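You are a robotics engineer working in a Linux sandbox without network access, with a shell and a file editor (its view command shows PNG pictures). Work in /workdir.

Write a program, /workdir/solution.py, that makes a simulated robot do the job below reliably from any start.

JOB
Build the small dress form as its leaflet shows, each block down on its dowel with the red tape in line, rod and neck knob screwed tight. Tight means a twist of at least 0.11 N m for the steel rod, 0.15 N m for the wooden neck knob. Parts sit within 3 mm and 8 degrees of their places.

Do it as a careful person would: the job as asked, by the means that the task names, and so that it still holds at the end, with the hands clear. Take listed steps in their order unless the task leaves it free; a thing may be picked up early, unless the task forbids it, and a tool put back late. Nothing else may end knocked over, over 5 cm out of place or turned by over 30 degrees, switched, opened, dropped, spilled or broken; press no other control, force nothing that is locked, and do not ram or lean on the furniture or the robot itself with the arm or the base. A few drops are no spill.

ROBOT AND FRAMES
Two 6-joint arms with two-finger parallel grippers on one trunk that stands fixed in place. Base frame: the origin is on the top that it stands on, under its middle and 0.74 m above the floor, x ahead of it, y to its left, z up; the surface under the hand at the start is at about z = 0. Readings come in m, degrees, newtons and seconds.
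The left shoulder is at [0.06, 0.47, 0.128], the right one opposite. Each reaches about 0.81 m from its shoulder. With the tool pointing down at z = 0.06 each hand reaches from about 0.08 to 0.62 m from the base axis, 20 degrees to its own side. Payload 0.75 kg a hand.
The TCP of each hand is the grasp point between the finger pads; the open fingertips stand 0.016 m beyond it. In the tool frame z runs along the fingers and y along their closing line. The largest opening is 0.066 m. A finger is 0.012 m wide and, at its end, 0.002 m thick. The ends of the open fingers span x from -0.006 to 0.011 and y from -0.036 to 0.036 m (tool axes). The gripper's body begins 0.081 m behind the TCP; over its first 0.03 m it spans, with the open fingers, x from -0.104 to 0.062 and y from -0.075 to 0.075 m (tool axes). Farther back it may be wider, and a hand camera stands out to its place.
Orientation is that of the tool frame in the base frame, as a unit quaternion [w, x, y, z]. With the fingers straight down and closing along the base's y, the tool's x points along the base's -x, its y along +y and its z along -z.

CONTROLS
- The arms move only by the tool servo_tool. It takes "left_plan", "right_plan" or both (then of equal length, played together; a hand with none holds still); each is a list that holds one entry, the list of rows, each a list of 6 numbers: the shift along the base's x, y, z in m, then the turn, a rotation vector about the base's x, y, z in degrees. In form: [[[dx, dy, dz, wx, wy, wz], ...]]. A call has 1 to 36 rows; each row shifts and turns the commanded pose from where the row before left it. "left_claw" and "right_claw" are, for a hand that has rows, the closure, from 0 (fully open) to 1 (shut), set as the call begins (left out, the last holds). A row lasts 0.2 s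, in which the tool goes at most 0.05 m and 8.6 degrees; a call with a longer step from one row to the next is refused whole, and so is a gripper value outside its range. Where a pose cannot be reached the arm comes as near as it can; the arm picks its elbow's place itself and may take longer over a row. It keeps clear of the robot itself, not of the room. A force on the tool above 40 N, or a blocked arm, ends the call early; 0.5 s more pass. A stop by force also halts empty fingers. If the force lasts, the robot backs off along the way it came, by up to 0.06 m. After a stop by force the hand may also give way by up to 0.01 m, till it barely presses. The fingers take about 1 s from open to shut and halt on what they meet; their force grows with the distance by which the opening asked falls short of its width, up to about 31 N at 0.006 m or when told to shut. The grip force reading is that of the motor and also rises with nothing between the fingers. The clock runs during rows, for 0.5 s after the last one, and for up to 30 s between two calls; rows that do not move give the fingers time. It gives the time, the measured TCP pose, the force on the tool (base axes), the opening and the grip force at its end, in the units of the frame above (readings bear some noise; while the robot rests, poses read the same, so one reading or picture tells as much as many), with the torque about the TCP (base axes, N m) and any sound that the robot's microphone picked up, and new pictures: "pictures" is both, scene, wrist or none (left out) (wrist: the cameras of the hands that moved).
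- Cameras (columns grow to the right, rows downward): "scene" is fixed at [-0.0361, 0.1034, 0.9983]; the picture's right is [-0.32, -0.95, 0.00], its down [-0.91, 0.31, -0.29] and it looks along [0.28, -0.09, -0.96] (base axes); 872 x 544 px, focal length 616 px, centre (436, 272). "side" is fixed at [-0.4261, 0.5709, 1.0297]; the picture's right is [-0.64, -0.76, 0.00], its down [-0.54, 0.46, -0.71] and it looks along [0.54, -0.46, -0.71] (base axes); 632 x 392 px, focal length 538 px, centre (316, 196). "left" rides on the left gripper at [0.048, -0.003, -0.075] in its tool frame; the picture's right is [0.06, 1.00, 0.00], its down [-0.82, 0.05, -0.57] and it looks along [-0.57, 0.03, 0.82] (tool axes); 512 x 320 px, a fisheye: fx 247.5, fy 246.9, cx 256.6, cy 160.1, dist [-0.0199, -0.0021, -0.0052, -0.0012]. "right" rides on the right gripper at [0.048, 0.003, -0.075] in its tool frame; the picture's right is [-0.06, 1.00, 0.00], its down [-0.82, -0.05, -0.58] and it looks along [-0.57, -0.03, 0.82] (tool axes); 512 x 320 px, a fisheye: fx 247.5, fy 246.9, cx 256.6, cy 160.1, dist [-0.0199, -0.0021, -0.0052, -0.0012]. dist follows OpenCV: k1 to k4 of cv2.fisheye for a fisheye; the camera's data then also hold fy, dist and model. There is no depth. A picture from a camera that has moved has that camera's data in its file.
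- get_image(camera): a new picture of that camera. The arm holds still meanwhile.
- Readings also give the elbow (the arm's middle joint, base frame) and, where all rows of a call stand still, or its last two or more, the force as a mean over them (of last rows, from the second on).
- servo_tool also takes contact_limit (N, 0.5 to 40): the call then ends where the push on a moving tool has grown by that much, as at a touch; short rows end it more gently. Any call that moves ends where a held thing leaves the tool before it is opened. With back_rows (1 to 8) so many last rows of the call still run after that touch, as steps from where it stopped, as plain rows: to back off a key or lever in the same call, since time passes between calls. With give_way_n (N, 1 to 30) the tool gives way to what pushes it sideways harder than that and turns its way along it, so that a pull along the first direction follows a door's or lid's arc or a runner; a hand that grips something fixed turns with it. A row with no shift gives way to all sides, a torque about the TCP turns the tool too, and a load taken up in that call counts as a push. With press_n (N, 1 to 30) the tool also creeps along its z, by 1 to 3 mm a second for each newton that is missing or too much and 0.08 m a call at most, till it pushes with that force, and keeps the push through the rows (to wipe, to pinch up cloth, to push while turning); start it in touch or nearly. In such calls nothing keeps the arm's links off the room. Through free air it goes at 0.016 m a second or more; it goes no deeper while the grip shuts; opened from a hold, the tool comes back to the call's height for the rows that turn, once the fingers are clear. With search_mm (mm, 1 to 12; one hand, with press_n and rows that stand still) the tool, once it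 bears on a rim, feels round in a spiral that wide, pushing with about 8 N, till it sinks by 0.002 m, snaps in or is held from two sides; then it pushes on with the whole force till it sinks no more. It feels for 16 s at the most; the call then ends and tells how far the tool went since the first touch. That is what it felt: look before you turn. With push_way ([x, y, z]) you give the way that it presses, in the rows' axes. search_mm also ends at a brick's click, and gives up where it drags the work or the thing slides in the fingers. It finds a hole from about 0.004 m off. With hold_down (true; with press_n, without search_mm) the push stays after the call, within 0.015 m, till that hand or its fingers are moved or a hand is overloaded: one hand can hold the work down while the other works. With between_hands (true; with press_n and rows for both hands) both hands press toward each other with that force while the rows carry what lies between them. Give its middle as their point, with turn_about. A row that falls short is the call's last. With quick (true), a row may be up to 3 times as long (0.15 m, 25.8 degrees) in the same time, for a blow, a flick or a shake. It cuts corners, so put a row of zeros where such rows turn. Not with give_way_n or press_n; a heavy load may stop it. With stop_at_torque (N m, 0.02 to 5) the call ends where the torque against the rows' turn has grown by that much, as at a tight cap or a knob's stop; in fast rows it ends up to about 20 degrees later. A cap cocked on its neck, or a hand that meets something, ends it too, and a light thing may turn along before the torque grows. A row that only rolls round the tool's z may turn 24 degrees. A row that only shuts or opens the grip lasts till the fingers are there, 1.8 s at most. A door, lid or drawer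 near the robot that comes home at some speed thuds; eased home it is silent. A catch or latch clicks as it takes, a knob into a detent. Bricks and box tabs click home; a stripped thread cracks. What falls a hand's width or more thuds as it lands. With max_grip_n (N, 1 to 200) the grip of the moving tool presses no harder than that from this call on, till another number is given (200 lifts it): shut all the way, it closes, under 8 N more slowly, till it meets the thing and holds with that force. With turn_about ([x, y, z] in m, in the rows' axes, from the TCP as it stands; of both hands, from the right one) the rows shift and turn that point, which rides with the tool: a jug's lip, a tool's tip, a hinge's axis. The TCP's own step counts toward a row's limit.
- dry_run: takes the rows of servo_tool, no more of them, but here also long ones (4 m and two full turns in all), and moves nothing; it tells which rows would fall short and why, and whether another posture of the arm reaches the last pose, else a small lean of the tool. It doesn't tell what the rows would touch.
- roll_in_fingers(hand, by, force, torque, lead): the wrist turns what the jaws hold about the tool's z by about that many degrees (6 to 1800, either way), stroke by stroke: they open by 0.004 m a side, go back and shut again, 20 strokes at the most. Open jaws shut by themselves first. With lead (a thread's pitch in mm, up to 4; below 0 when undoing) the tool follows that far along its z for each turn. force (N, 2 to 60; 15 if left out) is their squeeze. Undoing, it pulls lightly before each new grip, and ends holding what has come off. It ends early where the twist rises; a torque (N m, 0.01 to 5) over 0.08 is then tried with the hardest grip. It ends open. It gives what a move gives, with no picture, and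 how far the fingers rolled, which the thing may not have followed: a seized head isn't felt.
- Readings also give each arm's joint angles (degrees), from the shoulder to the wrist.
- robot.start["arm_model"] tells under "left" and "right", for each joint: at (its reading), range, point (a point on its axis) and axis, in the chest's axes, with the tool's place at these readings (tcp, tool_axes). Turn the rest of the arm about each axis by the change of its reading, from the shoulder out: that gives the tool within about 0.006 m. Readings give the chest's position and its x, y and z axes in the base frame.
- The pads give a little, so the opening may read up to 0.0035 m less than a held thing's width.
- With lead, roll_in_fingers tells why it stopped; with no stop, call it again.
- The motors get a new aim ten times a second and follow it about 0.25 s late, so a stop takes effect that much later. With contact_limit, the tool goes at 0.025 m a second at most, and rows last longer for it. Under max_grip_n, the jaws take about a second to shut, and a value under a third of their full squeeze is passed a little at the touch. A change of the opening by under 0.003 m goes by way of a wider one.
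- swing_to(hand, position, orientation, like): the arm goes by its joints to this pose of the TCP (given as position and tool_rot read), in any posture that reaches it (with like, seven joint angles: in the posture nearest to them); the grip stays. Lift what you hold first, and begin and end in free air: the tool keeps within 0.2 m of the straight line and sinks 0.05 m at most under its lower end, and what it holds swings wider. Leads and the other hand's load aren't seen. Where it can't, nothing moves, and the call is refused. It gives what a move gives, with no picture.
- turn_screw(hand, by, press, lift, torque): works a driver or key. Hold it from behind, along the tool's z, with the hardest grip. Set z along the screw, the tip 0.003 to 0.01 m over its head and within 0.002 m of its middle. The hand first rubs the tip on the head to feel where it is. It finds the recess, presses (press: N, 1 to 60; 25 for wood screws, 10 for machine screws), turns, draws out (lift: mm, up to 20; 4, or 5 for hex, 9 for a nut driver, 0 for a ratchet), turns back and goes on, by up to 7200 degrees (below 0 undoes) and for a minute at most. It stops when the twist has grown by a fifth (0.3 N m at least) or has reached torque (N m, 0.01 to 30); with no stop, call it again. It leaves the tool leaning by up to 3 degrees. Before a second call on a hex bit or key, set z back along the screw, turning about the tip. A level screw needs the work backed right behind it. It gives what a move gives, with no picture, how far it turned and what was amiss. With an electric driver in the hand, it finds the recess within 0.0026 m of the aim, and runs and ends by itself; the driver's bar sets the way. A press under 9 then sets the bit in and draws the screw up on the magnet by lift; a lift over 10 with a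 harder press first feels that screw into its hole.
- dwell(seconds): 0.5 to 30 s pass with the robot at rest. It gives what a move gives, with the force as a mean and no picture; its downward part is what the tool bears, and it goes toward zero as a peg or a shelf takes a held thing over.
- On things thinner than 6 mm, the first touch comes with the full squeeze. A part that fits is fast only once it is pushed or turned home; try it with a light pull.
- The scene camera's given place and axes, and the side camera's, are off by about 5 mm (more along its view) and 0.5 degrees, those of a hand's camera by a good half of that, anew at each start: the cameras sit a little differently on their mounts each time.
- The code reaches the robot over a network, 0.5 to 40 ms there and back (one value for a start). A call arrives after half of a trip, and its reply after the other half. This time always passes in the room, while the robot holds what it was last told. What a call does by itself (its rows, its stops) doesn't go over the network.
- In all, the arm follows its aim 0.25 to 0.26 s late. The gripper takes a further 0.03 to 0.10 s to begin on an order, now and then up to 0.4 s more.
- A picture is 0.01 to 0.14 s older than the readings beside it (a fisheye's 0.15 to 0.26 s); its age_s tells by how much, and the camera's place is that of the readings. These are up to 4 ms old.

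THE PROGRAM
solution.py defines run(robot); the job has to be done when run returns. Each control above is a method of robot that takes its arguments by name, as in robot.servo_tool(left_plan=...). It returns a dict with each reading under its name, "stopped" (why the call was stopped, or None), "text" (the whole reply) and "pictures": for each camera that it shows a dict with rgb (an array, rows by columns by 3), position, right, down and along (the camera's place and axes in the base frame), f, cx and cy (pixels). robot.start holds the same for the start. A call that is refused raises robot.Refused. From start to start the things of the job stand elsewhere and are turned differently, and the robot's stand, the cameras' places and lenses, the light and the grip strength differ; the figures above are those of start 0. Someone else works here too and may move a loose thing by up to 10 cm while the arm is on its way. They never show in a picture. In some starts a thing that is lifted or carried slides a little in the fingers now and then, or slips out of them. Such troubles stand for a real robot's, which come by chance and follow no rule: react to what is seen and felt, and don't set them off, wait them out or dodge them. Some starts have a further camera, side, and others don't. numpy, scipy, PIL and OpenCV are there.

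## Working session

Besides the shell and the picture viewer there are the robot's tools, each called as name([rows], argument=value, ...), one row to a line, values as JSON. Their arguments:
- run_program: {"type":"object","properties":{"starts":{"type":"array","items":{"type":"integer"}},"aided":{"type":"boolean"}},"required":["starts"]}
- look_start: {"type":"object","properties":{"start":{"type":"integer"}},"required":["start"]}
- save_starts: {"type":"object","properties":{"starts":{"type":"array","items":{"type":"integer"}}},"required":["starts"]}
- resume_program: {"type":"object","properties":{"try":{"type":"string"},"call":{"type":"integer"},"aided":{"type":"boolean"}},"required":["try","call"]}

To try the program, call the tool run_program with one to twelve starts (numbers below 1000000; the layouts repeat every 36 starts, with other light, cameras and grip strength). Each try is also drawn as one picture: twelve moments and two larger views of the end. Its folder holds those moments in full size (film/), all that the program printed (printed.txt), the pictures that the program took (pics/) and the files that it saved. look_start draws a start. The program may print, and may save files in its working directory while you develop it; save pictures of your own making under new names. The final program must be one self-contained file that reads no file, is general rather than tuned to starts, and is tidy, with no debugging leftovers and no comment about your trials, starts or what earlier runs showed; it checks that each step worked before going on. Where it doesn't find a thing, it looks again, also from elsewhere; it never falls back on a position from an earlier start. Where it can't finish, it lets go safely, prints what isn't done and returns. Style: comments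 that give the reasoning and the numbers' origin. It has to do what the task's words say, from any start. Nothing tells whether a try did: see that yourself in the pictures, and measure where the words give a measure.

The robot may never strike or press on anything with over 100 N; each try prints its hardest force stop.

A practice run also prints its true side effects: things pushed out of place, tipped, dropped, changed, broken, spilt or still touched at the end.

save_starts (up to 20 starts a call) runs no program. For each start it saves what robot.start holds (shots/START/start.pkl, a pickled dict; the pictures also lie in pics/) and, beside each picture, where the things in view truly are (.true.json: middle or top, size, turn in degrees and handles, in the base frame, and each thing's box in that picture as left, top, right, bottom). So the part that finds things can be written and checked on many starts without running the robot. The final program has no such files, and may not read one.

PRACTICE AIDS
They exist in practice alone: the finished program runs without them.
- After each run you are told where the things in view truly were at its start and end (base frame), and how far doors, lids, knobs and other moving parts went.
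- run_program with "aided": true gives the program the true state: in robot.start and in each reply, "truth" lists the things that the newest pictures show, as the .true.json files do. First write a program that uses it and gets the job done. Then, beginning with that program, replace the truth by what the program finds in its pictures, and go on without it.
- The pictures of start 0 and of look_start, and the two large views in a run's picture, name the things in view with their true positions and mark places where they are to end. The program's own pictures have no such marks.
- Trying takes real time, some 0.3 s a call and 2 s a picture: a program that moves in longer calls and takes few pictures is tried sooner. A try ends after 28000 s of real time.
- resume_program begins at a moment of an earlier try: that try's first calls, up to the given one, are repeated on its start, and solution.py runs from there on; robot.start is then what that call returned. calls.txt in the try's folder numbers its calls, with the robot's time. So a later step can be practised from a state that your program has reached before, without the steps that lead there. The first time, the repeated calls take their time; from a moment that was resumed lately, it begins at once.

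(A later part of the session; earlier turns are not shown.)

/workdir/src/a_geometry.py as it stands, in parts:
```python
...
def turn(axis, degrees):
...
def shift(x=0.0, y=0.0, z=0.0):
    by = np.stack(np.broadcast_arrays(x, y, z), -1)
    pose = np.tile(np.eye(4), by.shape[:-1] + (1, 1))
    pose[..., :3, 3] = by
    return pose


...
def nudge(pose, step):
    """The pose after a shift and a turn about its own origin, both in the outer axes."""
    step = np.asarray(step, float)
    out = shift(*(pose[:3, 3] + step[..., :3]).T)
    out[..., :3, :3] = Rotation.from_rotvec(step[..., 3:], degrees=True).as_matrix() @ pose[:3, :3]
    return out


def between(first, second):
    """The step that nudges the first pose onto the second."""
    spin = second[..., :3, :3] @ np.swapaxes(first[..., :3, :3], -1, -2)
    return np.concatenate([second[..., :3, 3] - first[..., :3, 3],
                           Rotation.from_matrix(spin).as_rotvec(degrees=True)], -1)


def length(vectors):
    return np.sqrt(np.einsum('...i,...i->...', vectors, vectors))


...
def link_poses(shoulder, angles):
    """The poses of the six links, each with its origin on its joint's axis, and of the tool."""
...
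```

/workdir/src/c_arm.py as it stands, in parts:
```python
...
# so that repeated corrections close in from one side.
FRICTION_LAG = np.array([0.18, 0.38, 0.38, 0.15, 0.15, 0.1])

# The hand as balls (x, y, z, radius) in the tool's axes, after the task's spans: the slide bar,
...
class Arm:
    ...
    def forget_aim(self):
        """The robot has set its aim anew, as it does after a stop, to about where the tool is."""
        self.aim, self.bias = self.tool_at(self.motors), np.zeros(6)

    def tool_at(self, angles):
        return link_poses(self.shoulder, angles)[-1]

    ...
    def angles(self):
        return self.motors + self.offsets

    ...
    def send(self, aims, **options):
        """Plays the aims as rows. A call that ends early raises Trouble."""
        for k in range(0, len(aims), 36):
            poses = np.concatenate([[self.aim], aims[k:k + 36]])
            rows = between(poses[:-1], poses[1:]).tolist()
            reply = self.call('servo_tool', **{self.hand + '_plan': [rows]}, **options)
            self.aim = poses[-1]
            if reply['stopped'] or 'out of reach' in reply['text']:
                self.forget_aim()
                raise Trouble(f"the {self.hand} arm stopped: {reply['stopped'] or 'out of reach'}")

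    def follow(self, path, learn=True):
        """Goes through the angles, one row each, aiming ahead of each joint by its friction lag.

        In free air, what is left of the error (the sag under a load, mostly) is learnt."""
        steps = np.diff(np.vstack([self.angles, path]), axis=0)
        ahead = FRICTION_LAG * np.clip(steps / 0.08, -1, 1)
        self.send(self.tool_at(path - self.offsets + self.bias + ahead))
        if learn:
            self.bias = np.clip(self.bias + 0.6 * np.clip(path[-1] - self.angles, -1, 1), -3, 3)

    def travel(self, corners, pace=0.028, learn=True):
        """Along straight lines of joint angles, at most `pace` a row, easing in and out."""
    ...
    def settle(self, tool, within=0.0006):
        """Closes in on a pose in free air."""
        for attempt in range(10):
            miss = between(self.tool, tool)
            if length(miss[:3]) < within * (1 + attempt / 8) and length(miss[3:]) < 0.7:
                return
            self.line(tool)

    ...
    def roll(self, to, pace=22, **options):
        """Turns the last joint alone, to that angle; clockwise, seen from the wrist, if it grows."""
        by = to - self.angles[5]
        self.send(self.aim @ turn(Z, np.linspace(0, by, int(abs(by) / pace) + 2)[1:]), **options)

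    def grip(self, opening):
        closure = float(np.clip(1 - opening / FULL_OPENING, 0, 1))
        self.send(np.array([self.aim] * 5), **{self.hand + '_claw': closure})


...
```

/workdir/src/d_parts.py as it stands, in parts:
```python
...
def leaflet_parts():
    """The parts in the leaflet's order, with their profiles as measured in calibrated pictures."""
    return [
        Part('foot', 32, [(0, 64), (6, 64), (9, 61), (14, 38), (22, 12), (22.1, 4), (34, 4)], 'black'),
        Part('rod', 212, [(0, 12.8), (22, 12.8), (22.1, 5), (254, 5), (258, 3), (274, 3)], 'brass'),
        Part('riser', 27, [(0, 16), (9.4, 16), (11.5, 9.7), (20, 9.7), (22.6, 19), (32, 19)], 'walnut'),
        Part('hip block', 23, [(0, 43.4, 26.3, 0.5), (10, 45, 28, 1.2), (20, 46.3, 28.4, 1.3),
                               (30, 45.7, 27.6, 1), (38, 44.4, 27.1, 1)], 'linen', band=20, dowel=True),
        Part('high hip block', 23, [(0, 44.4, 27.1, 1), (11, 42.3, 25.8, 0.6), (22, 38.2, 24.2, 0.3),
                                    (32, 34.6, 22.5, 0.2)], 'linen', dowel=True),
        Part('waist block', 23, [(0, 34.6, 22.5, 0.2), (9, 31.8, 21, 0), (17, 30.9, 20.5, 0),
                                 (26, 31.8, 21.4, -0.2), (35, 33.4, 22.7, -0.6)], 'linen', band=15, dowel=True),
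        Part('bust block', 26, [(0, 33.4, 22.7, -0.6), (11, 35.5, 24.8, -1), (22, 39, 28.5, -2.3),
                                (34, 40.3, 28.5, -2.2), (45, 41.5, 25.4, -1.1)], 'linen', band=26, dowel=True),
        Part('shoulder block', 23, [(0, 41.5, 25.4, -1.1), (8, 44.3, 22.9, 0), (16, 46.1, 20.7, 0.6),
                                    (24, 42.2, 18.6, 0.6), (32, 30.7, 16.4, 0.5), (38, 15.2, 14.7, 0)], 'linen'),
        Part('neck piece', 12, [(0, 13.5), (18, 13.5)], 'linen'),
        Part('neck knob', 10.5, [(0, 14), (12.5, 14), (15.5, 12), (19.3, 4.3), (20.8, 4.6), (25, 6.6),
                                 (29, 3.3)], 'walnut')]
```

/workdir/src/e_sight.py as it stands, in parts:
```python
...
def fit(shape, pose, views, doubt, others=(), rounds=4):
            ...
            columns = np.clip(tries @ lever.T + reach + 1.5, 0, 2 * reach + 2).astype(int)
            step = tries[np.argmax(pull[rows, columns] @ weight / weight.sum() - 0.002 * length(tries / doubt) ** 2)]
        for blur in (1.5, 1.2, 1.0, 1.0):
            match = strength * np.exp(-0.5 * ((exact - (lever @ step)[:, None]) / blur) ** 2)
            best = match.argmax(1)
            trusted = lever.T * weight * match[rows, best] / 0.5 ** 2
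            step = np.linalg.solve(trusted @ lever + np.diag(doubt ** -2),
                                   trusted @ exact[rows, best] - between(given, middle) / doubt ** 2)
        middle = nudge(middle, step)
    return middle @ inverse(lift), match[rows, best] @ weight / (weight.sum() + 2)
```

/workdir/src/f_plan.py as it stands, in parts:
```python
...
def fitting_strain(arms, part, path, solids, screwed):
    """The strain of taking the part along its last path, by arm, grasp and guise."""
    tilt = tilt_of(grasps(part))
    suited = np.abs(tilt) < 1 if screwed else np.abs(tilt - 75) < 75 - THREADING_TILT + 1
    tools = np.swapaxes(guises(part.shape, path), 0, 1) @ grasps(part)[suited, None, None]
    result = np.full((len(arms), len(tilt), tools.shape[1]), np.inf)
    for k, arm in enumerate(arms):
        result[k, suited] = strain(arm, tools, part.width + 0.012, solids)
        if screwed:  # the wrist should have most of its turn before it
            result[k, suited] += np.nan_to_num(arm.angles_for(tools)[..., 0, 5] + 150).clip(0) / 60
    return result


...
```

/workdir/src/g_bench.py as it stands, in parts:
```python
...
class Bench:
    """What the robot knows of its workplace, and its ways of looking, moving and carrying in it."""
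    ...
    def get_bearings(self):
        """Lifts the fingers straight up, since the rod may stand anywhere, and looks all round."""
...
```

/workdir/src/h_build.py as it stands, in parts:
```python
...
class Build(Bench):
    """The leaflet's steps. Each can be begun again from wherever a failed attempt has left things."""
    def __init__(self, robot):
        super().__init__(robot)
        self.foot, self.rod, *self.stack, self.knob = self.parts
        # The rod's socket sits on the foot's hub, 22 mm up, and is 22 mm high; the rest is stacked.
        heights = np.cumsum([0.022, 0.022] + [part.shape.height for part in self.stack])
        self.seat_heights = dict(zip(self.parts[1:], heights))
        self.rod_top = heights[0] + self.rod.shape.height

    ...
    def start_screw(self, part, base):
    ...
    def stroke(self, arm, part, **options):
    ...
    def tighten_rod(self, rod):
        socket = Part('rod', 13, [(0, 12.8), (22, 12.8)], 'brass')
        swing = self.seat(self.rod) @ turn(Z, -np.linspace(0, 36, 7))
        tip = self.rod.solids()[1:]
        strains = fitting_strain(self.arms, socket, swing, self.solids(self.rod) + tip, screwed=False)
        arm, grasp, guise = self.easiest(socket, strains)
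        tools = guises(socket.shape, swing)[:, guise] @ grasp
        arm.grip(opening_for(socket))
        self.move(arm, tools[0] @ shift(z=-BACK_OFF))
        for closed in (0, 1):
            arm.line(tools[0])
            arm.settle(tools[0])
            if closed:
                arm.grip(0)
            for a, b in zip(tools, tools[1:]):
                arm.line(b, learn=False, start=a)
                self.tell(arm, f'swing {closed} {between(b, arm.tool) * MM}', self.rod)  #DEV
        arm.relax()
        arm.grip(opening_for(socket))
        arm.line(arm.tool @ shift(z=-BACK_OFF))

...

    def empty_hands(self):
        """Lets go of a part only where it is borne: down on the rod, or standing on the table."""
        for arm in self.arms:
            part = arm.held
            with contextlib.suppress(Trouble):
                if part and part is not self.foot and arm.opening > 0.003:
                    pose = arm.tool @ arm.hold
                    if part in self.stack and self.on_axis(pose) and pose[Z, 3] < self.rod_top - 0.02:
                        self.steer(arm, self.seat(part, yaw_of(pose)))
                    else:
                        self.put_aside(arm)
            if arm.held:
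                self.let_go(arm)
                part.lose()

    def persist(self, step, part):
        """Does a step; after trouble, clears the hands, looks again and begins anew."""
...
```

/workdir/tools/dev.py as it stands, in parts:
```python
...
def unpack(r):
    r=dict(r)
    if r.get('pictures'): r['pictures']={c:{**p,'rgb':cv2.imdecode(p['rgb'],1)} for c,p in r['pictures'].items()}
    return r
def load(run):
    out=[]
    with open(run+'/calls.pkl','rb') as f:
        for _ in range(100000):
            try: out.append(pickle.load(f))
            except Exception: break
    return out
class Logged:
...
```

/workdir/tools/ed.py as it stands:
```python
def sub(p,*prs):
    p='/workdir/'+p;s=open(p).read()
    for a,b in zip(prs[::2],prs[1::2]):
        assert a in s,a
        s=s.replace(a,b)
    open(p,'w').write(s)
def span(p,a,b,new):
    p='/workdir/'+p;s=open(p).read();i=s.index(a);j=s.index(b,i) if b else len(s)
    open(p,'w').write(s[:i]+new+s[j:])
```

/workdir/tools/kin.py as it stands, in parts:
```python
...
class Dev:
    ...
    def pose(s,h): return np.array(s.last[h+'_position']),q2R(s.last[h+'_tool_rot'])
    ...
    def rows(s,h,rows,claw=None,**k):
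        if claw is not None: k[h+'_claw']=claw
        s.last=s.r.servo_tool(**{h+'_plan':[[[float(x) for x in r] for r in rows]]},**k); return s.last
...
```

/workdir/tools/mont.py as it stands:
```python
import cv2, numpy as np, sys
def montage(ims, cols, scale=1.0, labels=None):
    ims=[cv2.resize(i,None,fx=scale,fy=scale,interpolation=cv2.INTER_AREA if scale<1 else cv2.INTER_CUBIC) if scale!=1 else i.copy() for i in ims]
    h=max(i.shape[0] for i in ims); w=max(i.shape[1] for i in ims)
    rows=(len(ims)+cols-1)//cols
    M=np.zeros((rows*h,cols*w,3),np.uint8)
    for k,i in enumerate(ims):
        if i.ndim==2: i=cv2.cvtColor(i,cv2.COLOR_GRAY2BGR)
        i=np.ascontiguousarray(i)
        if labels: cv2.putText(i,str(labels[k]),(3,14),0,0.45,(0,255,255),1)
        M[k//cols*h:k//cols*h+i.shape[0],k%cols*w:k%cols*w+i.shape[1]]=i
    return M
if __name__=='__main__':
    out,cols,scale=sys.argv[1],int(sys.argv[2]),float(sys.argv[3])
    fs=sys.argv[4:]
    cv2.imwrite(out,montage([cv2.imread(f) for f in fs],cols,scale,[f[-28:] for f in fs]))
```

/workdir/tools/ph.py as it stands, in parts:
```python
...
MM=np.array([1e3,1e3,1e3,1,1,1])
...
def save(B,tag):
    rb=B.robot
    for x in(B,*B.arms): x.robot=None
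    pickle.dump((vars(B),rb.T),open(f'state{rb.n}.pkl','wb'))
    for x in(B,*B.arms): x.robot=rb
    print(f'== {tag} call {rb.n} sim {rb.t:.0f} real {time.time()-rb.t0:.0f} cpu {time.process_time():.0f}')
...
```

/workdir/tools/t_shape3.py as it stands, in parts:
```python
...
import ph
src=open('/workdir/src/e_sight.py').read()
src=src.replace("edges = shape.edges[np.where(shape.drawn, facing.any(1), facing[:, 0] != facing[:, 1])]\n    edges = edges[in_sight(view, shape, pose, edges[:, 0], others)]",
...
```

View /workdir/v/a.jpg

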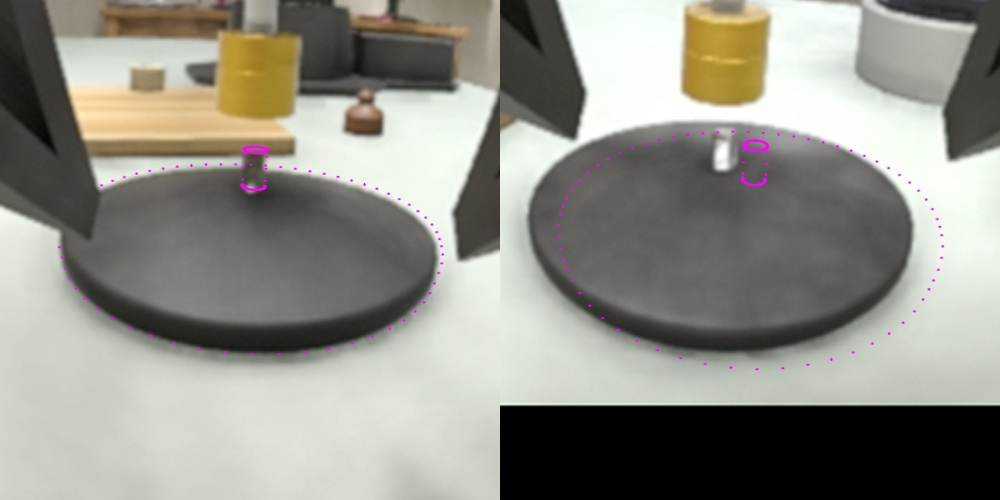

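```bash
cd /workdir/tools; cat > t_x.py <<'EOF'
from ed import *
sub('src/d_parts.py',"[(0, 64), (6, 64), (9, 61), (14, 38), (22, 12), (22.1, 4), (34, 4)]","[(0, 62.8), (7.6, 63.8), (9.8, 62.8), (15, 38), (22, 12), (22.1, 3.8), (34, 3.8)]",
"[(0, 12.8), (22, 12.8), (22.1, 5),","[(0, 12.8), (24, 12.8), (24.1, 5),")
sub('src/e_sight.py',"""        middle = nudge(middle, step)
    return""","""        middle = nudge(middle, step)
    if not shape.is_block:  # a turn about its own axis does not show, so none is reported
        middle = middle @ turn(Z, -between(given, middle)[3:] @ middle[:3, Z])
    return""")
sub('src/c_arm.py',"""FRICTION_LAG = np.array([0.18, 0.38, 0.38, 0.15, 0.15, 0.1])
""","""FRICTION_LAG = np.array([0.2, 0.4, 0.4, 0.15, 0.13, 0.15])
# The arm's weight as masses at the elbow, wrist and fingers, and the degrees by which each joint gives
# per metre of their leverage; fitted to aims and readings at rest, which they match to 0.2 degrees.
MASSES, SOFTNESS = np.array([2.6, 0.9, 1.0]), np.array([0, 0.85, 0.8, 2.4, 3.1, 0])
""","""        self.aim, self.bias = self.tool_at(self.motors), np.zeros(6)
""","""        self.aim, self.bias = self.tool_at(self.motors - self.sag(self.motors)), np.zeros(6)

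    def sag(self, angles):
        links = link_poses(self.shoulder, angles[..., None, :] + 0.01 * np.eye(7, 6))
        energy = np.stack([pose[..., Z, 3] for pose in (links[2], links[3], links[6] @ shift(0.022))], -1) @ MASSES
        return SOFTNESS * (energy[..., 6:] - energy[..., :6]) / np.radians(0.01)
""","""        for k in range(0, len(aims), 36):
""","""        starts = np.concatenate([[self.aim], aims[:-1]])
        steps = between(starts, aims)
        rolls = np.abs((steps[:, 3:] * starts[:, :3, Z]).sum(1)) > length(steps[:, 3:]) - 1e-6
        counts = np.maximum(length(steps[:, :3]) / 0.048, length(steps[:, 3:]) / np.where(rolls, 23, 8.4))
        aims = np.concatenate([nudge(start, np.linspace(0, 1, int(count) + 2)[1:, None] * step)
                               for start, step, count in zip(starts, steps, counts)])
        for k in range(0, len(aims), 36):
""",'"""Plays the aims as rows. A call','"""Plays the aims as rows, split where they would be too long. A call',
"aiming ahead of each joint by its friction lag.","aiming ahead of each joint by its sag and friction lag.",
"path - self.offsets + self.bias + ahead","path - self.offsets - self.sag(path) + self.bias + ahead",
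'''        """Closes in on a pose in free air."""
        for attempt in range(10):
            miss = between(self.tool, tool)
''','''        """Closes in on a pose in free air; what counts is the underside of a held part."""
        spot = self.hold if self.held else np.eye(4)
        for attempt in range(10):
            miss = between(self.tool @ spot, tool @ spot)
            print('        settle', miss * MM) if attempt > 3 else None  #DEV
''')
EOF
python t_x.py; sed -n 1,213p ../src/e_spot.py
```

```text
# ------------------------------------------------------------------- finding the loose parts

CELL = 0.003
TABLE_GRID = np.stack(np.meshgrid(np.arange(-0.06, 0.6, CELL), np.arange(-0.6, 0.6, CELL), 0.0,
                                  indexing='ij'), -1)[:, :, 0]
BOARD_SIZES, BOARD_HEIGHT = ((0.24, 0.24), (0.2, 0.16)), 0.012
SINK = 0.002  # table and boards are modelled this much lower, so that the fingertips may come close
TABLE = Solid(shift(z=-0.5 - SINK), (4, 4, 1))
LEAFLET_LEAN = 30
# The share of edges that match is mostly 0.5 to 0.85 for the right part, under 0.45 for a wrong
# one, and under 0.25 where there is none.
SURE_FIT, POOR_FIT = 0.5, 0.33
# Tints (see below) against the table top's, and how far they scatter.
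MATERIALS = {'linen': (0.13, -0.21, -0.5), 'walnut': (0.32, -0.25, -1.1),
             'black': (0.04, 0.01, -1.0), 'brass': (0.33, -1.0, -0.9)}
SCATTER = np.array([0.15, 0.25, 0.7])


def tints(rgb):
    """Logarithms of red over green, blue over green and brightness: exposure and cast only add to them."""
    return np.log(rgb + np.float32(8)) @ np.float32([[1, 0, 1 / 3], [-1, -1, 1 / 3], [0, 1, 1 / 3]])


def table_tint(view):
    """The tint of the pale grey table in this view, or None if it shows too little of it."""
    points = TABLE_GRID[40:130:3, 70:330:3].reshape(-1, 3)
    seen = tints(picked(view, view.pixels(points)))[view.shows(points)]
    seen = seen[(length(seen[:, :2]) < 0.25) & (seen[:, 2] > 4.4)]
    return np.median(seen, 0) if len(seen) > 30 else None


def worth(view, points):
    """How well the view shows these points from above, 0 to 1."""
    toward = view.eye - points
    return view.shows(points) * np.clip(view.camera.focal[0] * toward[..., Z] / length(toward) ** 2 / 700, 0, 1)


def top_view(views, z):
    """The tints in the plane at that height, as the median of the views. What lies in it is sharp."""
    points = TABLE_GRID + (0, 0, z)
    weights, seen = [], []
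    for view in views:
        table = table_tint(view)
        if table is not None:
            burnt_out = table[2] > 5.53
            weights.append(np.float32(worth(view, points) * (0.3 if burnt_out else 1)))
            seen.append(tints(picked(view, view.pixels(points))) - table)
    if not seen:
        raise Trouble('no picture shows the table')
    share = weights = np.array(weights)
    seen = np.array(seen)
    for _ in range(4):
        median = np.einsum('vij,vijc->ijc', share, seen) / (share.sum(0)[..., None] + 1e-6)
        share = weights / (0.1 + length(seen - median))
    return median


def blurred(plane, width):
    return cv2.GaussianBlur(np.float32(plane), (0, 0), width / CELL)


def peaks(plane, spacing, count):
    """The cells of the highest peaks."""
    size = 2 * int(spacing / CELL) + 1
    cells = np.argwhere((plane >= cv2.dilate(plane, np.ones((size, size)))) & (plane > 0))
    return [tuple(cell) for cell in sorted(cells, key=lambda cell: -plane[tuple(cell)])[:count]]


def find_boards(plane, area):
    """The poses at which the boards' rectangles cover the most tan and the least of anything else."""
    tan, boards = np.float32(area * np.clip((plane[..., 0] - plane[..., 1]) / 0.5, 0, 1) - 0.5), []
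    reach = np.stack(np.meshgrid(*[np.arange(-55, 56) * CELL] * 2, 0.0, indexing='ij'), -1)[:, :, 0]
    for size in BOARD_SIZES:
        options = []
        for yaw in range(-20, 21, 2):
            cover = cv2.filter2D(tan, -1, np.float32(Solid(turn(Z, yaw), size + (1,)).distance(reach) < 0))
            options.append((cover.max(), yaw, *TABLE_GRID.reshape(-1, 3)[cover.argmax(), :2]))
        _, yaw, x, y = max(options)
        boards.append(Solid(shift(x, y, -SINK) @ turn(Z, yaw), size + (2 * BOARD_HEIGHT,)))
        tan[boards[-1].distance(TABLE_GRID) < 0.05] = -0.5
    return boards


def find_leaflet(features):
    """The x of the leaflet's lower edge: its print gives the most features that share a leaning plane."""
    x, _, z = features[(features[:, X] > 0.25) & (np.abs(features[:, Z] - 0.14) < 0.12)].T
    feet = x - np.tan(np.radians(LEAFLET_LEAN)) * z
    if len(feet) < 20:
        raise Trouble('the leaflet is not in the pictures')
    near = np.abs(feet - feet[:, None]) < 0.01
    return np.median(feet[near[near.sum(1).argmax()]])


def find_clothes(plane, boards):
    """The heaps of clothes: wide patches of strong colour off the boards."""
    coloured = (length(plane[..., :2]) > 0.45) & (beside(TABLE_GRID, boards) > 0.01)
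    return [Solid(shift(*TABLE_GRID[cell]), (0.18, 0.18, 0.12), 0.09)
            for cell in peaks(blurred(coloured, 0.04) - 0.55, 0.08, 4)]


def beside(points, solids):
    return np.min([solid.distance(points) for solid in solids], 0)


def resembles(seen, material):
    return np.exp(-0.5 * length((seen - MATERIALS[material]) / SCATTER) ** 2)


def leads(views, area, boards):
    """Places that may be parts: dark spots of a bore's size and, for each material, blobs of its
    colour that stand out from their ground."""
    levels = np.arange(BOARD_HEIGHT, 0.061, 0.008)
    planes = [top_view(views, z) for z in levels]
    dark = np.array([blurred(plane[..., 2], 0.007) - blurred(plane[..., 2], 0.0025) for plane in planes])
    bores = [TABLE_GRID[cell] + (0, 0, levels[dark[:, cell[0], cell[1]].argmax()])
             for cell in peaks((dark.max(0) - 0.1) * area, 0.02, 12)]
    inside, odd = beside(TABLE_GRID, boards), []
    for ground in (inside < 0, inside > 0):
        usual = np.median(planes[0][ground & area if (ground & area).any() else area], 0)
        plain = ground & (length(planes[0] - usual) < 0.25)
        usual = ((blurred(planes[0] * plain[..., None], 0.04) + 0.01 * usual)
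                 / (blurred(plain, 0.04)[..., None] + 0.01))
        odd.append(length((planes[0] - usual) * (2, 2, 1)))
    odd = np.where(np.abs(inside) < 0.005, np.min(odd, 0), np.where(inside < 0, *odd)).clip(0, 0.6) * area
    blobs = {}
    for material in MATERIALS:
        like = blurred(odd * resembles(planes[0], material), 0.03 if material == 'black' else 0.008)
        blobs[material] = [TABLE_GRID[cell] + (0, 0, BOARD_HEIGHT * (inside[cell] < 0))
                           for cell in peaks(like - 0.05, 0.02, 14)]
    return bores, blobs


def likeness(shape, pose, views, others):
    """How much the part's sides have their material's colour in the pictures, 0 to 1."""
    seen = []
    for view in views:
        spots, table = shape.spots, table_tint(view)
        spots = spots[(unit(carry(inverse(pose), view.eye[None]) - spots[:, 0]) * spots[:, 1]).sum(1) > 0.3, 0]
        spots = spots[in_sight(view, shape, pose, spots, others)]
        if len(spots) and table is not None:
            seen.append(tints(picked(view, view.pixels(carry(pose, spots)))) - table)
    return resembles(np.median(np.vstack(seen), 0), shape.material) if seen else 0.5


def best_views(views, point, count):
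    around = point + 0.02 * np.r_[np.eye(3), -np.eye(3)]
    ranked = sorted(((worth(view, around).mean(), view) for view in views), key=lambda pair: -pair[0])
    return [view for value, view in ranked[:count] if value > 0]


def contest(guesses, views, others, spread, ground=None):
    """Fits the guessed (part, pose) pairs in rounds, each with fewer of them and more views.

    Returns (score, part, pose) for those that last to the end. The wrong colour costs up to 0.15,
    and so does each 5 mm by which the part would float over the ground or be sunk in it."""
    def judged(part, pose):
        pose, score = fit(part.shape, pose, views[:count], doubt, others, rounds)
        if ground:
            score -= 30 * max(0, abs(beside(carry(pose, part.shape.edges[:, 0]), ground).min()) - 0.005)
        return score, part, pose

    for count, doubt, rounds, kept in ((4, [spread] * 3 + [12, 12, 18], 1, 0.3),
                                       (6, [0.003] * 3 + [10] * 3, 2, 0.4), (9, [0.002] * 3 + [6] * 3, 3, 1)):
        results = sorted((judged(*guess) for guess in guesses), key=lambda result: -result[0])
        guesses = [result[1:] for result in results[:max(3, int(kept * len(results)))]]
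    return [(score - 0.15 * (1 - likeness(part.shape, pose, views, others)), part, pose)
            for score, part, pose in results]


def resting_poses(shape, place):
    """The ways in which the part can rest with its wide end at this place: standing, lying, upturned."""
    yaws = turn(Z, np.arange(0, 360, 10 if shape.height > 0.1 else 45))
    level = yaws if shape.is_block else yaws[:1]
    lying = shift(z=shape.depth) @ yaws @ turn(X, 90) @ shift(z=-min(shape.height / 2, shape.depth))
    poses = [level]
    if shape.material != 'black':
        poses += [lying, shift(z=shape.height) @ level @ turn(X, 180)]
    if shape.is_block:
        poses.append(lying @ turn(Z, 180))
    return shift(*place) @ np.concatenate(poses)


def find_parts(parts, views, area, boards):
    """Gives a pose to those of the parts that have none and are in the pictures."""
    def known():
        return [part for part in parts if part.pose is not None]

    def taken(point, margin):
        return any(beside(point, part.solids()) < margin for part in known())

    def accept(least):
        for score, part, pose in sorted(results, key=lambda result: -result[0]):
            middle = (pose @ shift(z=part.shape.height / 2))[:3, 3]
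            if score > least and part.pose is None and not taken(middle, 0.004):
                part.pose = pose

    bores, blobs = leads(views, area, boards)
    results = []
    for bore in bores:
        guesses = [(part, shift(*bore) @ turn(Z, yaw) @ shift(z=-part.shape.height))
                   for part in parts[2:-1] if part.pose is None and -0.012 < bore[Z] - part.shape.height < 0.024
                   for yaw in range(0, 360, 60 if part.shape.is_block else 360)]
        if not taken(bore, 0.004):
            results += contest(guesses, best_views(views, bore, 9), known(), 0.003, boards + [TABLE])
    accept(SURE_FIT)
    for material, places in blobs.items():
        for place in places:
            guesses = [(part, pose) for part in parts if part.pose is None and part.shape.material == material
                       for pose in resting_poses(part.shape, place)]
            if not taken(place + (0, 0, 0.01), 0.004):
                results += contest(guesses, best_views(views, place, 9), known(), 0.005, boards + [TABLE])
                accept(SURE_FIT)
    accept(POOR_FIT)
```

```bash
cd /workdir/tools; cat > t_x.py <<'EOF'
from ed import *
sub('src/h_build.py',"and is 22 mm high","and is 24 mm high","[0.022, 0.022]","[0.022, 0.024]","(22, 12.8)], 'brass'","(24, 12.8)], 'brass'",
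"    def empty_hands(self):","""    def fit_knob(self, knob):
        arm = self.start_screw(knob, self.stack[-1])
        for _ in range(12):
            self.stroke(arm, knob)

    def empty_hands(self):""")
sub('src/f_plan.py',"[..., 0, 5] + 150)","[..., 0, 5] + 140)")
EOF
python t_x.py; cd ..; cat > solution.py <<'EOF'
import os; os.environ['OMP_NUM_THREADS']=os.environ['OPENBLAS_NUM_THREADS']='1'
import sys; sys.path.insert(0,'/workdir/tools')
from ph import *
def run(robot):
    rb=Logged(robot,1800);B=Build(rb)
    try:
        B.get_bearings();save(B,'bearings')
        for f,p in[(B.place_foot,B.foot),(B.fit_rod,B.rod),(B.tighten_rod,B.rod)]+[(B.thread,p) for p in B.stack]+[(B.fit_knob,B.knob)]:
            B.persist(f,p);save(B,f.__name__+' '+p.name)
    except Exception:
        import traceback;traceback.print_exc(file=sys.stdout)
EOF
cd tools; cat > t_x.py <<'EOF'
from ph import *
C=load('/workdir/runs/015_start4')
class RB:
    start=unpack(C[0][2])
    def servo_tool(**k):
        print(np.array(k['left_plan'][0])*MM);return {**RB.start,'stopped':None}
B=Bench(RB);a=B.arms[0]
print(between(a.tool,a.aim)*MM)
a.travel([PARKED]);a.roll(100);a.grip(0)
EOF
timeout 100 python t_x.py
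```

```text
[-0.6  0.1  5.5 -0.1 -0.9 -0. ]
[[ 1.9  2.9  1.5 -0.4 -3.1  0. ]
 [ 6.7  3.3  3.7 -0.6 -5.9  0. ]
 [ 6.4  3.5  5.2 -0.4 -5.9  0. ]
 [ 5.8  3.7  6.6 -0.3 -6.   0. ]
 [ 5.   3.9  8.  -0.1 -6.   0.1]
 [ 4.1  4.1  9.2 -0.  -6.   0.1]
 [ 2.9  4.2 10.4  0.1 -6.   0.1]
 [ 1.7  4.3 11.4  0.3 -5.9  0.2]
 [ 0.3  4.4 12.2  0.4 -5.9  0.2]
 [-1.2  4.4 12.9  0.5 -5.9  0.3]
 [-1.2  2.2  6.7  0.3 -2.9  0.2]]
[[  0.    0.    0.   18.4   0.1 -10.9]
 [  0.    0.    0.   18.4   0.1 -10.9]
 [  0.    0.    0.   18.4   0.1 -10.9]
 [  0.    0.    0.   18.4   0.1 -10.9]
 [  0.    0.    0.   18.4   0.1 -10.9]]
[[0. 0. 0. 0. 0. 0.]
 [0. 0. 0. 0. 0. 0.]
 [0. 0. 0. 0. 0. 0.]
 [0. 0. 0. 0. 0. 0.]
 [0. 0. 0. 0. 0. 0.]]
```

run_program(starts=[8,9,3], aided=true)

```text
start 8: the program ran to its end; ended at 358 s after 205 calls; force stops 0; side effects: df rod is still touched; picture: runs/018_start8/film.png
truly, at the start (base frame, m): dress form foot middle [0.192, -0.075, 0.017], turned -122.0 degrees; turned wooden riser middle [0.337, -0.227, 0.028], turned 89.0 degrees; hip block middle [0.314, 0.142, 0.035], turned -87.0 degrees; high hip block middle [0.175, 0.347, 0.028], turned 149.0 degrees; waist block middle [0.135, 0.236, 0.034], turned -16.0 degrees; bust block middle [0.346, 0.344, 0.034], turned -89.0 degrees; shoulder block middle [0.164, 0.079, 0.028], turned -168.0 degrees; neck piece middle [0.213, -0.33, 0.021], turned 107.0 degrees; steel rod middle [0.31, -0.315, 0.149], turned 90.0 degrees; wooden neck knob middle [0.074, -0.242, 0.015], turned -2.0 degrees; dress form leaflet middle [0.483, -0.041, 0.133], turned -91.0 degrees; block board middle [0.231, 0.207, 0.006], turned -93.0 degrees; stem board middle [0.24, -0.265, 0.012], turned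 -90.0 degrees; green t-shirt middle [0.483, 0.304, 0.029], its own corners (two of the hem, then the upper outer ends) [[0.502, 0.352, 0.002], [0.497, 0.286, 0.001], [0.503, 0.218, 0.001], [0.445, 0.369, 0.001]], the middle of its top edge [0.468, 0.249, 0.022], 20% lying open; orange t-shirt middle [0.494, -0.393, 0.029], its own corners (two of the hem, then the upper outer ends) [[0.474, -0.441, 0.002], [0.479, -0.376, 0.001], [0.473, -0.308, 0.001], [0.531, -0.459, 0.001]], the middle of its top edge [0.508, -0.339, 0.022], 20% lying open
truly, at the end (base frame, m): dress form foot middle [0.192, -0.075, 0.017], turned -122.0 degrees; turned wooden riser middle [0.337, -0.228, 0.028], turned 88.0 degrees; hip block middle [0.314, 0.142, 0.035], turned -87.0 degrees; high hip block middle [0.175, 0.347, 0.028], turned 149.0 degrees; waist block middle [0.135, 0.236, 0.034], turned -16.0 degrees; bust block middle [0.346, 0.344, 0.034], turned -89.0 degrees; shoulder block middle [0.164, 0.079, 0.028], turned -168.0 degrees; neck piece middle [0.212, -0.33, 0.021], turned 107.0 degrees; steel rod middle [0.192, -0.073, 0.181], turned 107.0 degrees; wooden neck knob middle [0.074, -0.242, 0.015], turned -2.0 degrees; block board middle [0.231, 0.207, 0.006], turned -93.0 degrees; dress form leaflet middle [0.483, -0.041, 0.133], turned -91.0 degrees; stem board middle [0.24, -0.265, 0.012], turned -90.0 degrees; green t-shirt middle [0.483, 0.304, 0.029], its own corners (two of the hem, then the upper outer ends) [[0.502, 0.352, 0.002], [0.497, 0.286, 0.001], [0.503, 0.218, 0.001], [0.445, 0.369, 0.001]], the middle of its top edge [0.468, 0.249, 0.022], 20% lying open

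start 9: the program ran to its end; ended at 330 s after 193 calls; force stops 0; side effects: df rod is still touched; picture: runs/018_start9/film.png
truly, at the start (base frame, m): dress form foot middle [0.172, -0.137, 0.017], turned -90.0 degrees; turned wooden riser middle [0.269, -0.402, 0.028], turned -35.0 degrees; hip block middle [0.324, 0.06, 0.035], turned -84.0 degrees; high hip block middle [0.096, 0.114, 0.028], turned 136.0 degrees; waist block middle [0.326, -0.065, 0.022], turned -92.0 degrees; bust block middle [0.33, 0.197, 0.039], turned -81.0 degrees; shoulder block middle [0.214, 0.145, 0.031], turned -77.0 degrees; neck piece middle [0.055, -0.223, 0.009], turned 175.0 degrees; steel rod middle [0.326, -0.393, 0.149], turned 89.0 degrees; wooden neck knob middle [0.313, -0.144, 0.015], turned 125.0 degrees; block board middle [0.238, 0.119, 0.006], turned -90.0 degrees; dress form leaflet middle [0.475, -0.145, 0.133], turned -90.0 degrees; stem board middle [0.257, -0.341, 0.012], turned -91.0 degrees; green t-shirt middle [0.483, 0.204, 0.029], its own corners (two of the hem, then the upper outer ends) [[0.503, 0.252, 0.002], [0.497, 0.186, 0.001], [0.503, 0.118, 0.001], [0.445, 0.269, 0.001]], the middle of its top edge [0.468, 0.149, 0.022], 20% lying open; thread stand base middle [0.375, -0.145, 0.638], turned -90.0 degrees; orange t-shirt middle [0.494, -0.493, 0.029], its own corners (two of the hem, then the upper outer ends) [[0.474, -0.541, 0.002], [0.479, -0.476, 0.001], [0.473, -0.408, 0.001], [0.531, -0.559, 0.001]], the middle of its top edge [0.508, -0.439, 0.022], 20% lying open
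truly, at the end (base frame, m): dress form foot middle [0.172, -0.137, 0.017], turned -90.0 degrees; turned wooden riser middle [0.268, -0.402, 0.028], turned -35.0 degrees; hip block middle [0.324, 0.06, 0.035], turned -84.0 degrees; high hip block middle [0.096, 0.114, 0.028], turned 136.0 degrees; waist block middle [0.326, -0.065, 0.022], turned -92.0 degrees; bust block middle [0.33, 0.197, 0.039], turned -81.0 degrees; shoulder block middle [0.214, 0.145, 0.031], turned -77.0 degrees; neck piece middle [0.055, -0.223, 0.009], turned 175.0 degrees; steel rod middle [0.172, -0.137, 0.181], turned -47.0 degrees; wooden neck knob middle [0.313, -0.144, 0.015], turned 125.0 degrees; block board middle [0.238, 0.119, 0.006], turned -90.0 degrees; stem board middle [0.257, -0.341, 0.012], turned -91.0 degrees; dress form leaflet middle [0.475, -0.145, 0.133], turned -90.0 degrees; green t-shirt middle [0.483, 0.204, 0.029], its own corners (two of the hem, then the upper outer ends) [[0.503, 0.252, 0.002], [0.497, 0.186, 0.001], [0.503, 0.118, 0.001], [0.445, 0.269, 0.001]], the middle of its top edge [0.468, 0.149, 0.022], 20% lying open; thread stand base middle [0.375, -0.145, 0.638], turned -90.0 degrees

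start 3: the program ran to its end; ended at 391 s after 238 calls; force stops 0; side effects: df rod is still touched; picture: runs/018_start3/film.png
truly, at the start (base frame, m): dress form foot middle [0.254, 0.004, 0.017], turned 164.0 degrees; turned wooden riser middle [0.158, -0.114, 0.016], turned -77.0 degrees; hip block middle [0.302, 0.164, 0.035], turned 12.0 degrees; high hip block middle [0.206, 0.308, 0.032], turned -178.0 degrees; waist block middle [0.095, 0.271, 0.029], turned -5.0 degrees; bust block middle [0.322, 0.319, 0.039], turned -94.0 degrees; shoulder block middle [0.152, 0.179, 0.031], turned 176.0 degrees; neck piece middle [0.083, -0.278, 0.009], turned 140.0 degrees; steel rod middle [0.31, -0.265, 0.149], turned 90.0 degrees; wooden neck knob middle [0.119, -0.185, 0.015], turned -133.0 degrees; green t-shirt middle [0.483, 0.354, 0.029], its own corners (two of the hem, then the upper outer ends) [[0.503, 0.402, 0.002], [0.497, 0.336, 0.001], [0.503, 0.268, 0.001], [0.445, 0.419, 0.001]], the middle of its top edge [0.468, 0.299, 0.022], 20% lying open; dress form leaflet middle [0.478, 0.016, 0.133], turned -92.0 degrees; block board middle [0.239, 0.256, 0.006], turned -90.0 degrees; stem board middle [0.24, -0.215, 0.012], turned -90.0 degrees; thread stand base middle [0.375, 0.005, 0.638], turned -90.0 degrees; purple shorts middle [0.315, 0.634, 0.022], its own corners (two of the hem, then the upper outer ends) [[0.292, 0.578, 0.002], [0.297, 0.687, 0.001], [0.32, 0.681, 0.015], [0.342, 0.673, 0.001]], the middle of its top edge [0.299, 0.72, 0.024], 29% lying open
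truly, at the end (base frame, m): dress form foot middle [0.231, -0.052, 0.017], turned 170.0 degrees; turned wooden riser middle [0.158, -0.114, 0.016], turned -77.0 degrees; hip block middle [0.302, 0.164, 0.035], turned 12.0 degrees; high hip block middle [0.206, 0.308, 0.032], turned -178.0 degrees; waist block middle [0.095, 0.271, 0.029], turned -5.0 degrees; bust block middle [0.322, 0.319, 0.039], turned -94.0 degrees; shoulder block middle [0.152, 0.179, 0.031], turned 176.0 degrees; neck piece middle [0.083, -0.278, 0.009], turned 140.0 degrees; steel rod middle [0.232, -0.053, 0.178], turned 74.0 degrees; wooden neck knob middle [0.119, -0.185, 0.015], turned -133.0 degrees; dress form leaflet middle [0.478, 0.016, 0.133], turned -92.0 degrees; block board middle [0.239, 0.256, 0.006], turned -90.0 degrees; stem board middle [0.24, -0.215, 0.012], turned -90.0 degrees; thread stand base middle [0.375, 0.005, 0.638], turned -90.0 degrees; green t-shirt middle [0.483, 0.354, 0.029], its own corners (two of the hem, then the upper outer ends) [[0.503, 0.402, 0.002], [0.497, 0.336, 0.001], [0.503, 0.268, 0.001], [0.445, 0.419, 0.001]], the middle of its top edge [0.468, 0.299, 0.022], 20% lying open; orange t-shirt middle [0.493, -0.344, 0.029], its own corners (two of the hem, then the upper outer ends) [[0.473, -0.392, 0.002], [0.479, -0.326, 0.001], [0.473, -0.258, 0.001], [0.531, -0.409, 0.001]], the middle of its top edge [0.508, -0.289, 0.022], 20% lying open
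```

```bash
cd /workdir; grep -v "refit\|register" runs/018_start9/out.txt | cut -c1-200 | head -70; grep -v "refit\|register" runs/018_start3/out.txt | cut -c1-200 | head -40
```

```text
== bearings call 80 sim 144 real 211 cpu 21
  foot [ 172.2 -137.1   -0.1] [ 172.2 -137.1   -0.1] [617.4 351.3] [0. 0.] 0.055
== place_foot foot call 86 sim 177 real 238 cpu 21
  fetch rod right 0.0 [ 326.1 -392.3   12.3] None
    gripped rod 0.009 0.01 [-0.9  0.2  0.2  0.3 -0.  -0.2]
      hold rod [0.62, 0.22, 0.21, 0.18, 0.16] [-1.6 -1.2  2.2 -0.5  0.5  0. ] vs truth [ 0.1 -0.9 -0.3] yaw -0 tilt 0/1
      hold rod [0.62, 0.19, 0.25, 0.19, 0.18] [ 1.   1.9  0.7  0.7 -0.7  0. ] vs truth [-0.4 -1.1  0.6] yaw -0 tilt 1/0
        settle [-0.4 -0.8 -0.8 -0.2  0.1 -0. ]
        settle [ 0.5  1.4 -0.   0.2 -0.1 -0. ]
        settle [ 0.3  0.9 -0.   0.1 -0.  -0. ]
rod, attempt 1: the right arm cannot reach along that line
      hold rod [0.62, 0.12, 0.19, 0.13, 0.14] [ 0.2  0.5  0.5  0.6 -0.2 -0. ] vs truth [-0.2 -0.   1.7] yaw -0 tilt 1/1
      steer [ 1.5  2.3  4.4  0.4 -0.2 -0.1] [0.8, 1.4, 8.4] 0.0
  fetch rod right 0.0 [ 299.5 -221.2    0.4] None
    gripped rod 0.0094 0.01 [-0.2  0.1  0.5 -0.1  0.   0.1]
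      hold rod [0.65, 0.2, 0.18, 0.2, 0.17] [-0.7  1.3 -1.4  0.3  0.2  0. ] vs truth [0.4 0.4 0.7] yaw -0 tilt 0/0
rod, attempt 2: the right arm cannot reach along that line
      hold rod [0.62, 0.2, 0.26, 0.12, 0.12] [ 1.1  0.8  0.7  0.2 -0.6 -0. ] vs truth [0.1 0.1 1. ] yaw -0 tilt 1/0
      steer [ 0.3  1.6  3.7  0.2 -0.1 -0. ] [-1.1, -0.3, 8.7] -0.04
  fetch rod right 0.0 [ 102.  -203.4   -1.3] None
    gripped rod 0.009 0.01 [ 0.  -0.1 -0.5 -0.2  0.2 -0.1]
      hold rod [0.62, 0.19, 0.2, 0.2, 0.17] [-0.3  0.1  1.1 -0.3  0.5  0. ] vs truth [ 0.8  0.3 -0.2] yaw -0 tilt 1/0
rod, attempt 3: the right arm cannot reach along that line
Traceback (most recent call last):
  File "solution.py", line 9, in run
    B.persist(f,p);save(B,f.__name__+' '+p.name)
    ~~~~~~~~~^^^^^
  File "/workdir/src/h_build.py", line 211, in persist
    raise Hopeless('six attempts failed')
ph.Hopeless: six attempts failed
== bearings call 80 sim 144 real 226 cpu 30
  foot [249.6   2.    0.1] [225.6 -62.    0.1] [557.2 440.3] [589.8 205.4] 0.007
    gripped foot 0.0072 0.0076 [-0.  -0.4  0.1 -0.1  0.3 -0.2]
      steer [ 0.7  8.8 -0.   1.3 -0.6  0.4] [3.9, 12.1, 1.3] 0.0
  foot [226.6 -54.3   0.6] [226.6 -62.3   0.6] [557.7 440.4] [171.3 144.6] 0.008
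== place_foot foot call 102 sim 207 real 290 cpu 31
  fetch rod right 0.0 [ 303.5 -267.1   14. ] None
    gripped rod 0.0092 0.01 [-0.5  0.8 -0.5  0.   0.3  0. ]
      hold rod [0.62, 0.21, 0.21, 0.24, 0.18] [-0.4 -0.4  1.3 -0.4  0.1  0. ] vs truth [-0.7 -0.2  0.5] yaw -0 tilt 0/1
        settle [ 2.3  0.7 -1.3  0.  -0.2 -0. ]
        settle [-2.6 -1.7 -1.1 -0.3  0.4  0.1]
        settle [-0.2 -0.6 -0.7 -0.1  0.1 -0.1]
rod, attempt 1: the right arm cannot reach along that line
      hold rod [0.57, 0.13, 0.28, 0.09, 0.19] [-0.9  0.5  1.9  0.3  0.7  0. ] vs truth [-1.   0.3  1.8] yaw -0 tilt 0/0
      steer [ 0.1  0.4  4.7  0.5  0.  -0. ] [0.2, 1.0, 6.4] 0.05
  fetch rod right 0.0 [  83.5 -134.    -1. ] None
    gripped rod 0.0094 0.01 [ 0.1 -0.8 -0.1  0.  -0.2  0.1]
      hold rod [0.61, 0.18, 0.18, 0.21, 0.17] [-1.  -1.6  1.5 -0.7  0.9  0. ] vs truth [-0.4  0.4 -0.5] yaw 0 tilt 1/1
      hold rod [0.59, 0.18, 0.19, 0.18, 0.19] [ 0.4  0.5  0.3  0.2 -0.   0. ] vs truth [0.5 0.2 0.5] yaw 0 tilt 0/0
        settle [ 0.1 -0.3 -1.3 -0.1 -0.  -0.1]
        settle [ 0.1 -0.5 -0.8 -0.1 -0.  -0.2]
rod, attempt 2: the right arm cannot reach along that line
      hold rod [0.58, 0.14, 0.22, 0.08, 0.16] [ 0.1 -0.3  0.1 -0.1  0.   0. ] vs truth [-1.2 -0.   1. ] yaw 0 tilt 1/0
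      steer [ 0.9  1.3  4.   0.3 -0.2 -0.3] [0.9, 0.9, 6.9] -0.04
  fetch rod right 0.0 [ 334.9 -329.2    0.7] None
    gripped rod 0.0095 0.01 [-0.4  0.4 -0.1  0.2  0.2 -0. ]
      hold rod [0.51, 0.18, 0.2, 0.21, 0.18] [ 0.  -2.   0.8 -0.3  0.  -0. ] vs truth [-0.7 -0.2  3.8] yaw 0 tilt 0/0
      hold rod [0.55, 0.18, 0.21, 0.22, 0.17] [ 0.4  1.7 -0.6  0.3 -0.1  0. ] vs truth [-0.9  0.9  3.5] yaw 0 tilt 0/0
        settle [-2.1 -1.1  0.4 -0.   0.3  0.1]
        settle [ 2.2  1.2  4.4  0.4 -0.4 -0. ]
        settle [ 1.3  1.3  0.5  0.3 -0.2 -0. ]
        settle [-0.  -2.3  1.9 -0.2 -0.  -0. ]
        settle [ 0.4  2.3  2.4  0.5 -0.1  0. ]
        settle [-0.5  0.3 -0.4  0.1  0.1  0. ]
rod, attempt 3: the right arm cannot reach along that line
Traceback (most recent call last):
  File "solution.py", line 9, in run
    B.persist(f,p);save(B,f.__name__+' '+p.name)
    ~~~~~~~~~^^^^^
  File "/workdir/src/h_build.py", line 211, in persist
```

```bash
cd /workdir; cat tools/t_plan.py
```

```text
import os; os.environ['OMP_NUM_THREADS']=os.environ['OPENBLAS_NUM_THREADS']='1'
from ph import *
import ph,io,contextlib
from lay import truth
s0=pickle.load(open('/workdir/shots/0/start.pkl','rb'))
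class RB: start=last=s0
def send(s,aims,**o):
    s.aim=aims[-1];s.motors=s.angles_for(s.aim);s.rows=getattr(s,'rows',0)+len(aims)
    if s.hand+'_claw' in o: s.opening=(1-o[s.hand+'_claw'])*.066
Arm.send=send;ph.FRICTION_LAG=0*FRICTION_LAG
class Sim(Build):
    def look(s,*c): return []
    def refit(s,*a,**k): pass
    def measure_hold(s,*a,**k): pass
    def check_grip(s,arm): arm.opening=arm.held.width
    def survey(s,*v): pass
    def pick(s,arm,part,g): s.log+=arm.hand[0].upper();Build.pick(s,arm,part,g)
def make(n,seed=0):
    T=truth(n);B=Sim(RB);B.log='';rg=np.random.default_rng(seed)
    ph.calibrate=lambda v:0;ph.find_leaflet=lambda f:T['dress form leaflet']['centre'][0]-.1;ph.top_view=lambda *a:0
    lf=np.array(T['dress form leaflet']['centre'])
    T.setdefault('block board',dict(centre=lf+[-.235,.25,0],yaw=-90,size=[.24,.24]));T.setdefault('stem board',dict(centre=lf+[-.231,-.219,0],yaw=-90,size=[.16,.2]))
    ph.find_boards=lambda *a:[Solid(shift(*T[k]['centre'][:2],-SINK)@turn(Z,T[k]['yaw']),T[k]['size'][:2]+[.024]) for k in('block board','stem board')]
    ph.find_clothes=lambda *a:[Solid(shift(*(lf[:2]+d)),(.18,.18,.12),.09) for d in([.0,.36],[.03,-.35],[-.15,.62])]
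    B.get_bearings()
    for p in B.parts:
        t=T.get(LONG.get(p.name,p.name))
        if t is None: B.log+=f'({p.name}?)';continue
        tl=t['tilt'];c=[shift(*t['centre'])@turn(Z,d)@turn(X,tl)@turn(Z,t['yaw']-d)@shift(z=-p.shape.top/2) for d in rg.uniform(0,360,60)]
        p.pose=max(c,key=lambda q:round(beside(carry(q,p.shape.edges[:,0]),B.boards+[TABLE]).min(),3))
    return B
if __name__=='__main__':
  for n in map(int,sys.argv[1:]):
    t0=time.time()
    with contextlib.redirect_stdout(io.StringIO()) as f:
      B=make(n%36,n);yaw=None
      for p in B.known():
        B.log+=' '
        try:
            if p is B.foot: a=p.pose[:3,3];B.place_foot(p);B.log+=f'{length(a-p.pose[:3,3])*1e3:.0f}({min(length((p.pose[:3,3]-x.shoulder)[:2]) for x in B.arms):.3f})';continue
            if p.shape.is_block and yaw is None: yaw=B.facing()
            arm,path=B.fetch(p,B.way_down(p,yaw or 0),p in(B.rod,B.knob))
            B.move(arm,path[0]@inverse(arm.hold))
            if p in(B.rod,B.knob): B.watch(arm.other,path[0][:3,3]);B.park(arm.other)
            B.steer(arm,path[-1]);B.let_go(arm)
        except Trouble as e:
            B.log+=f'[{p.name}: {e}]'
            if p is B.foot: break
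            p.pose=B.seat(p,yaw or 0)
            for a in B.arms: a.held=None;a.motors=PARKED*1.
    print(n,B.log,f'{time.time()-t0:.0f}s',sum(a.rows for a in B.arms),flush=True)
```

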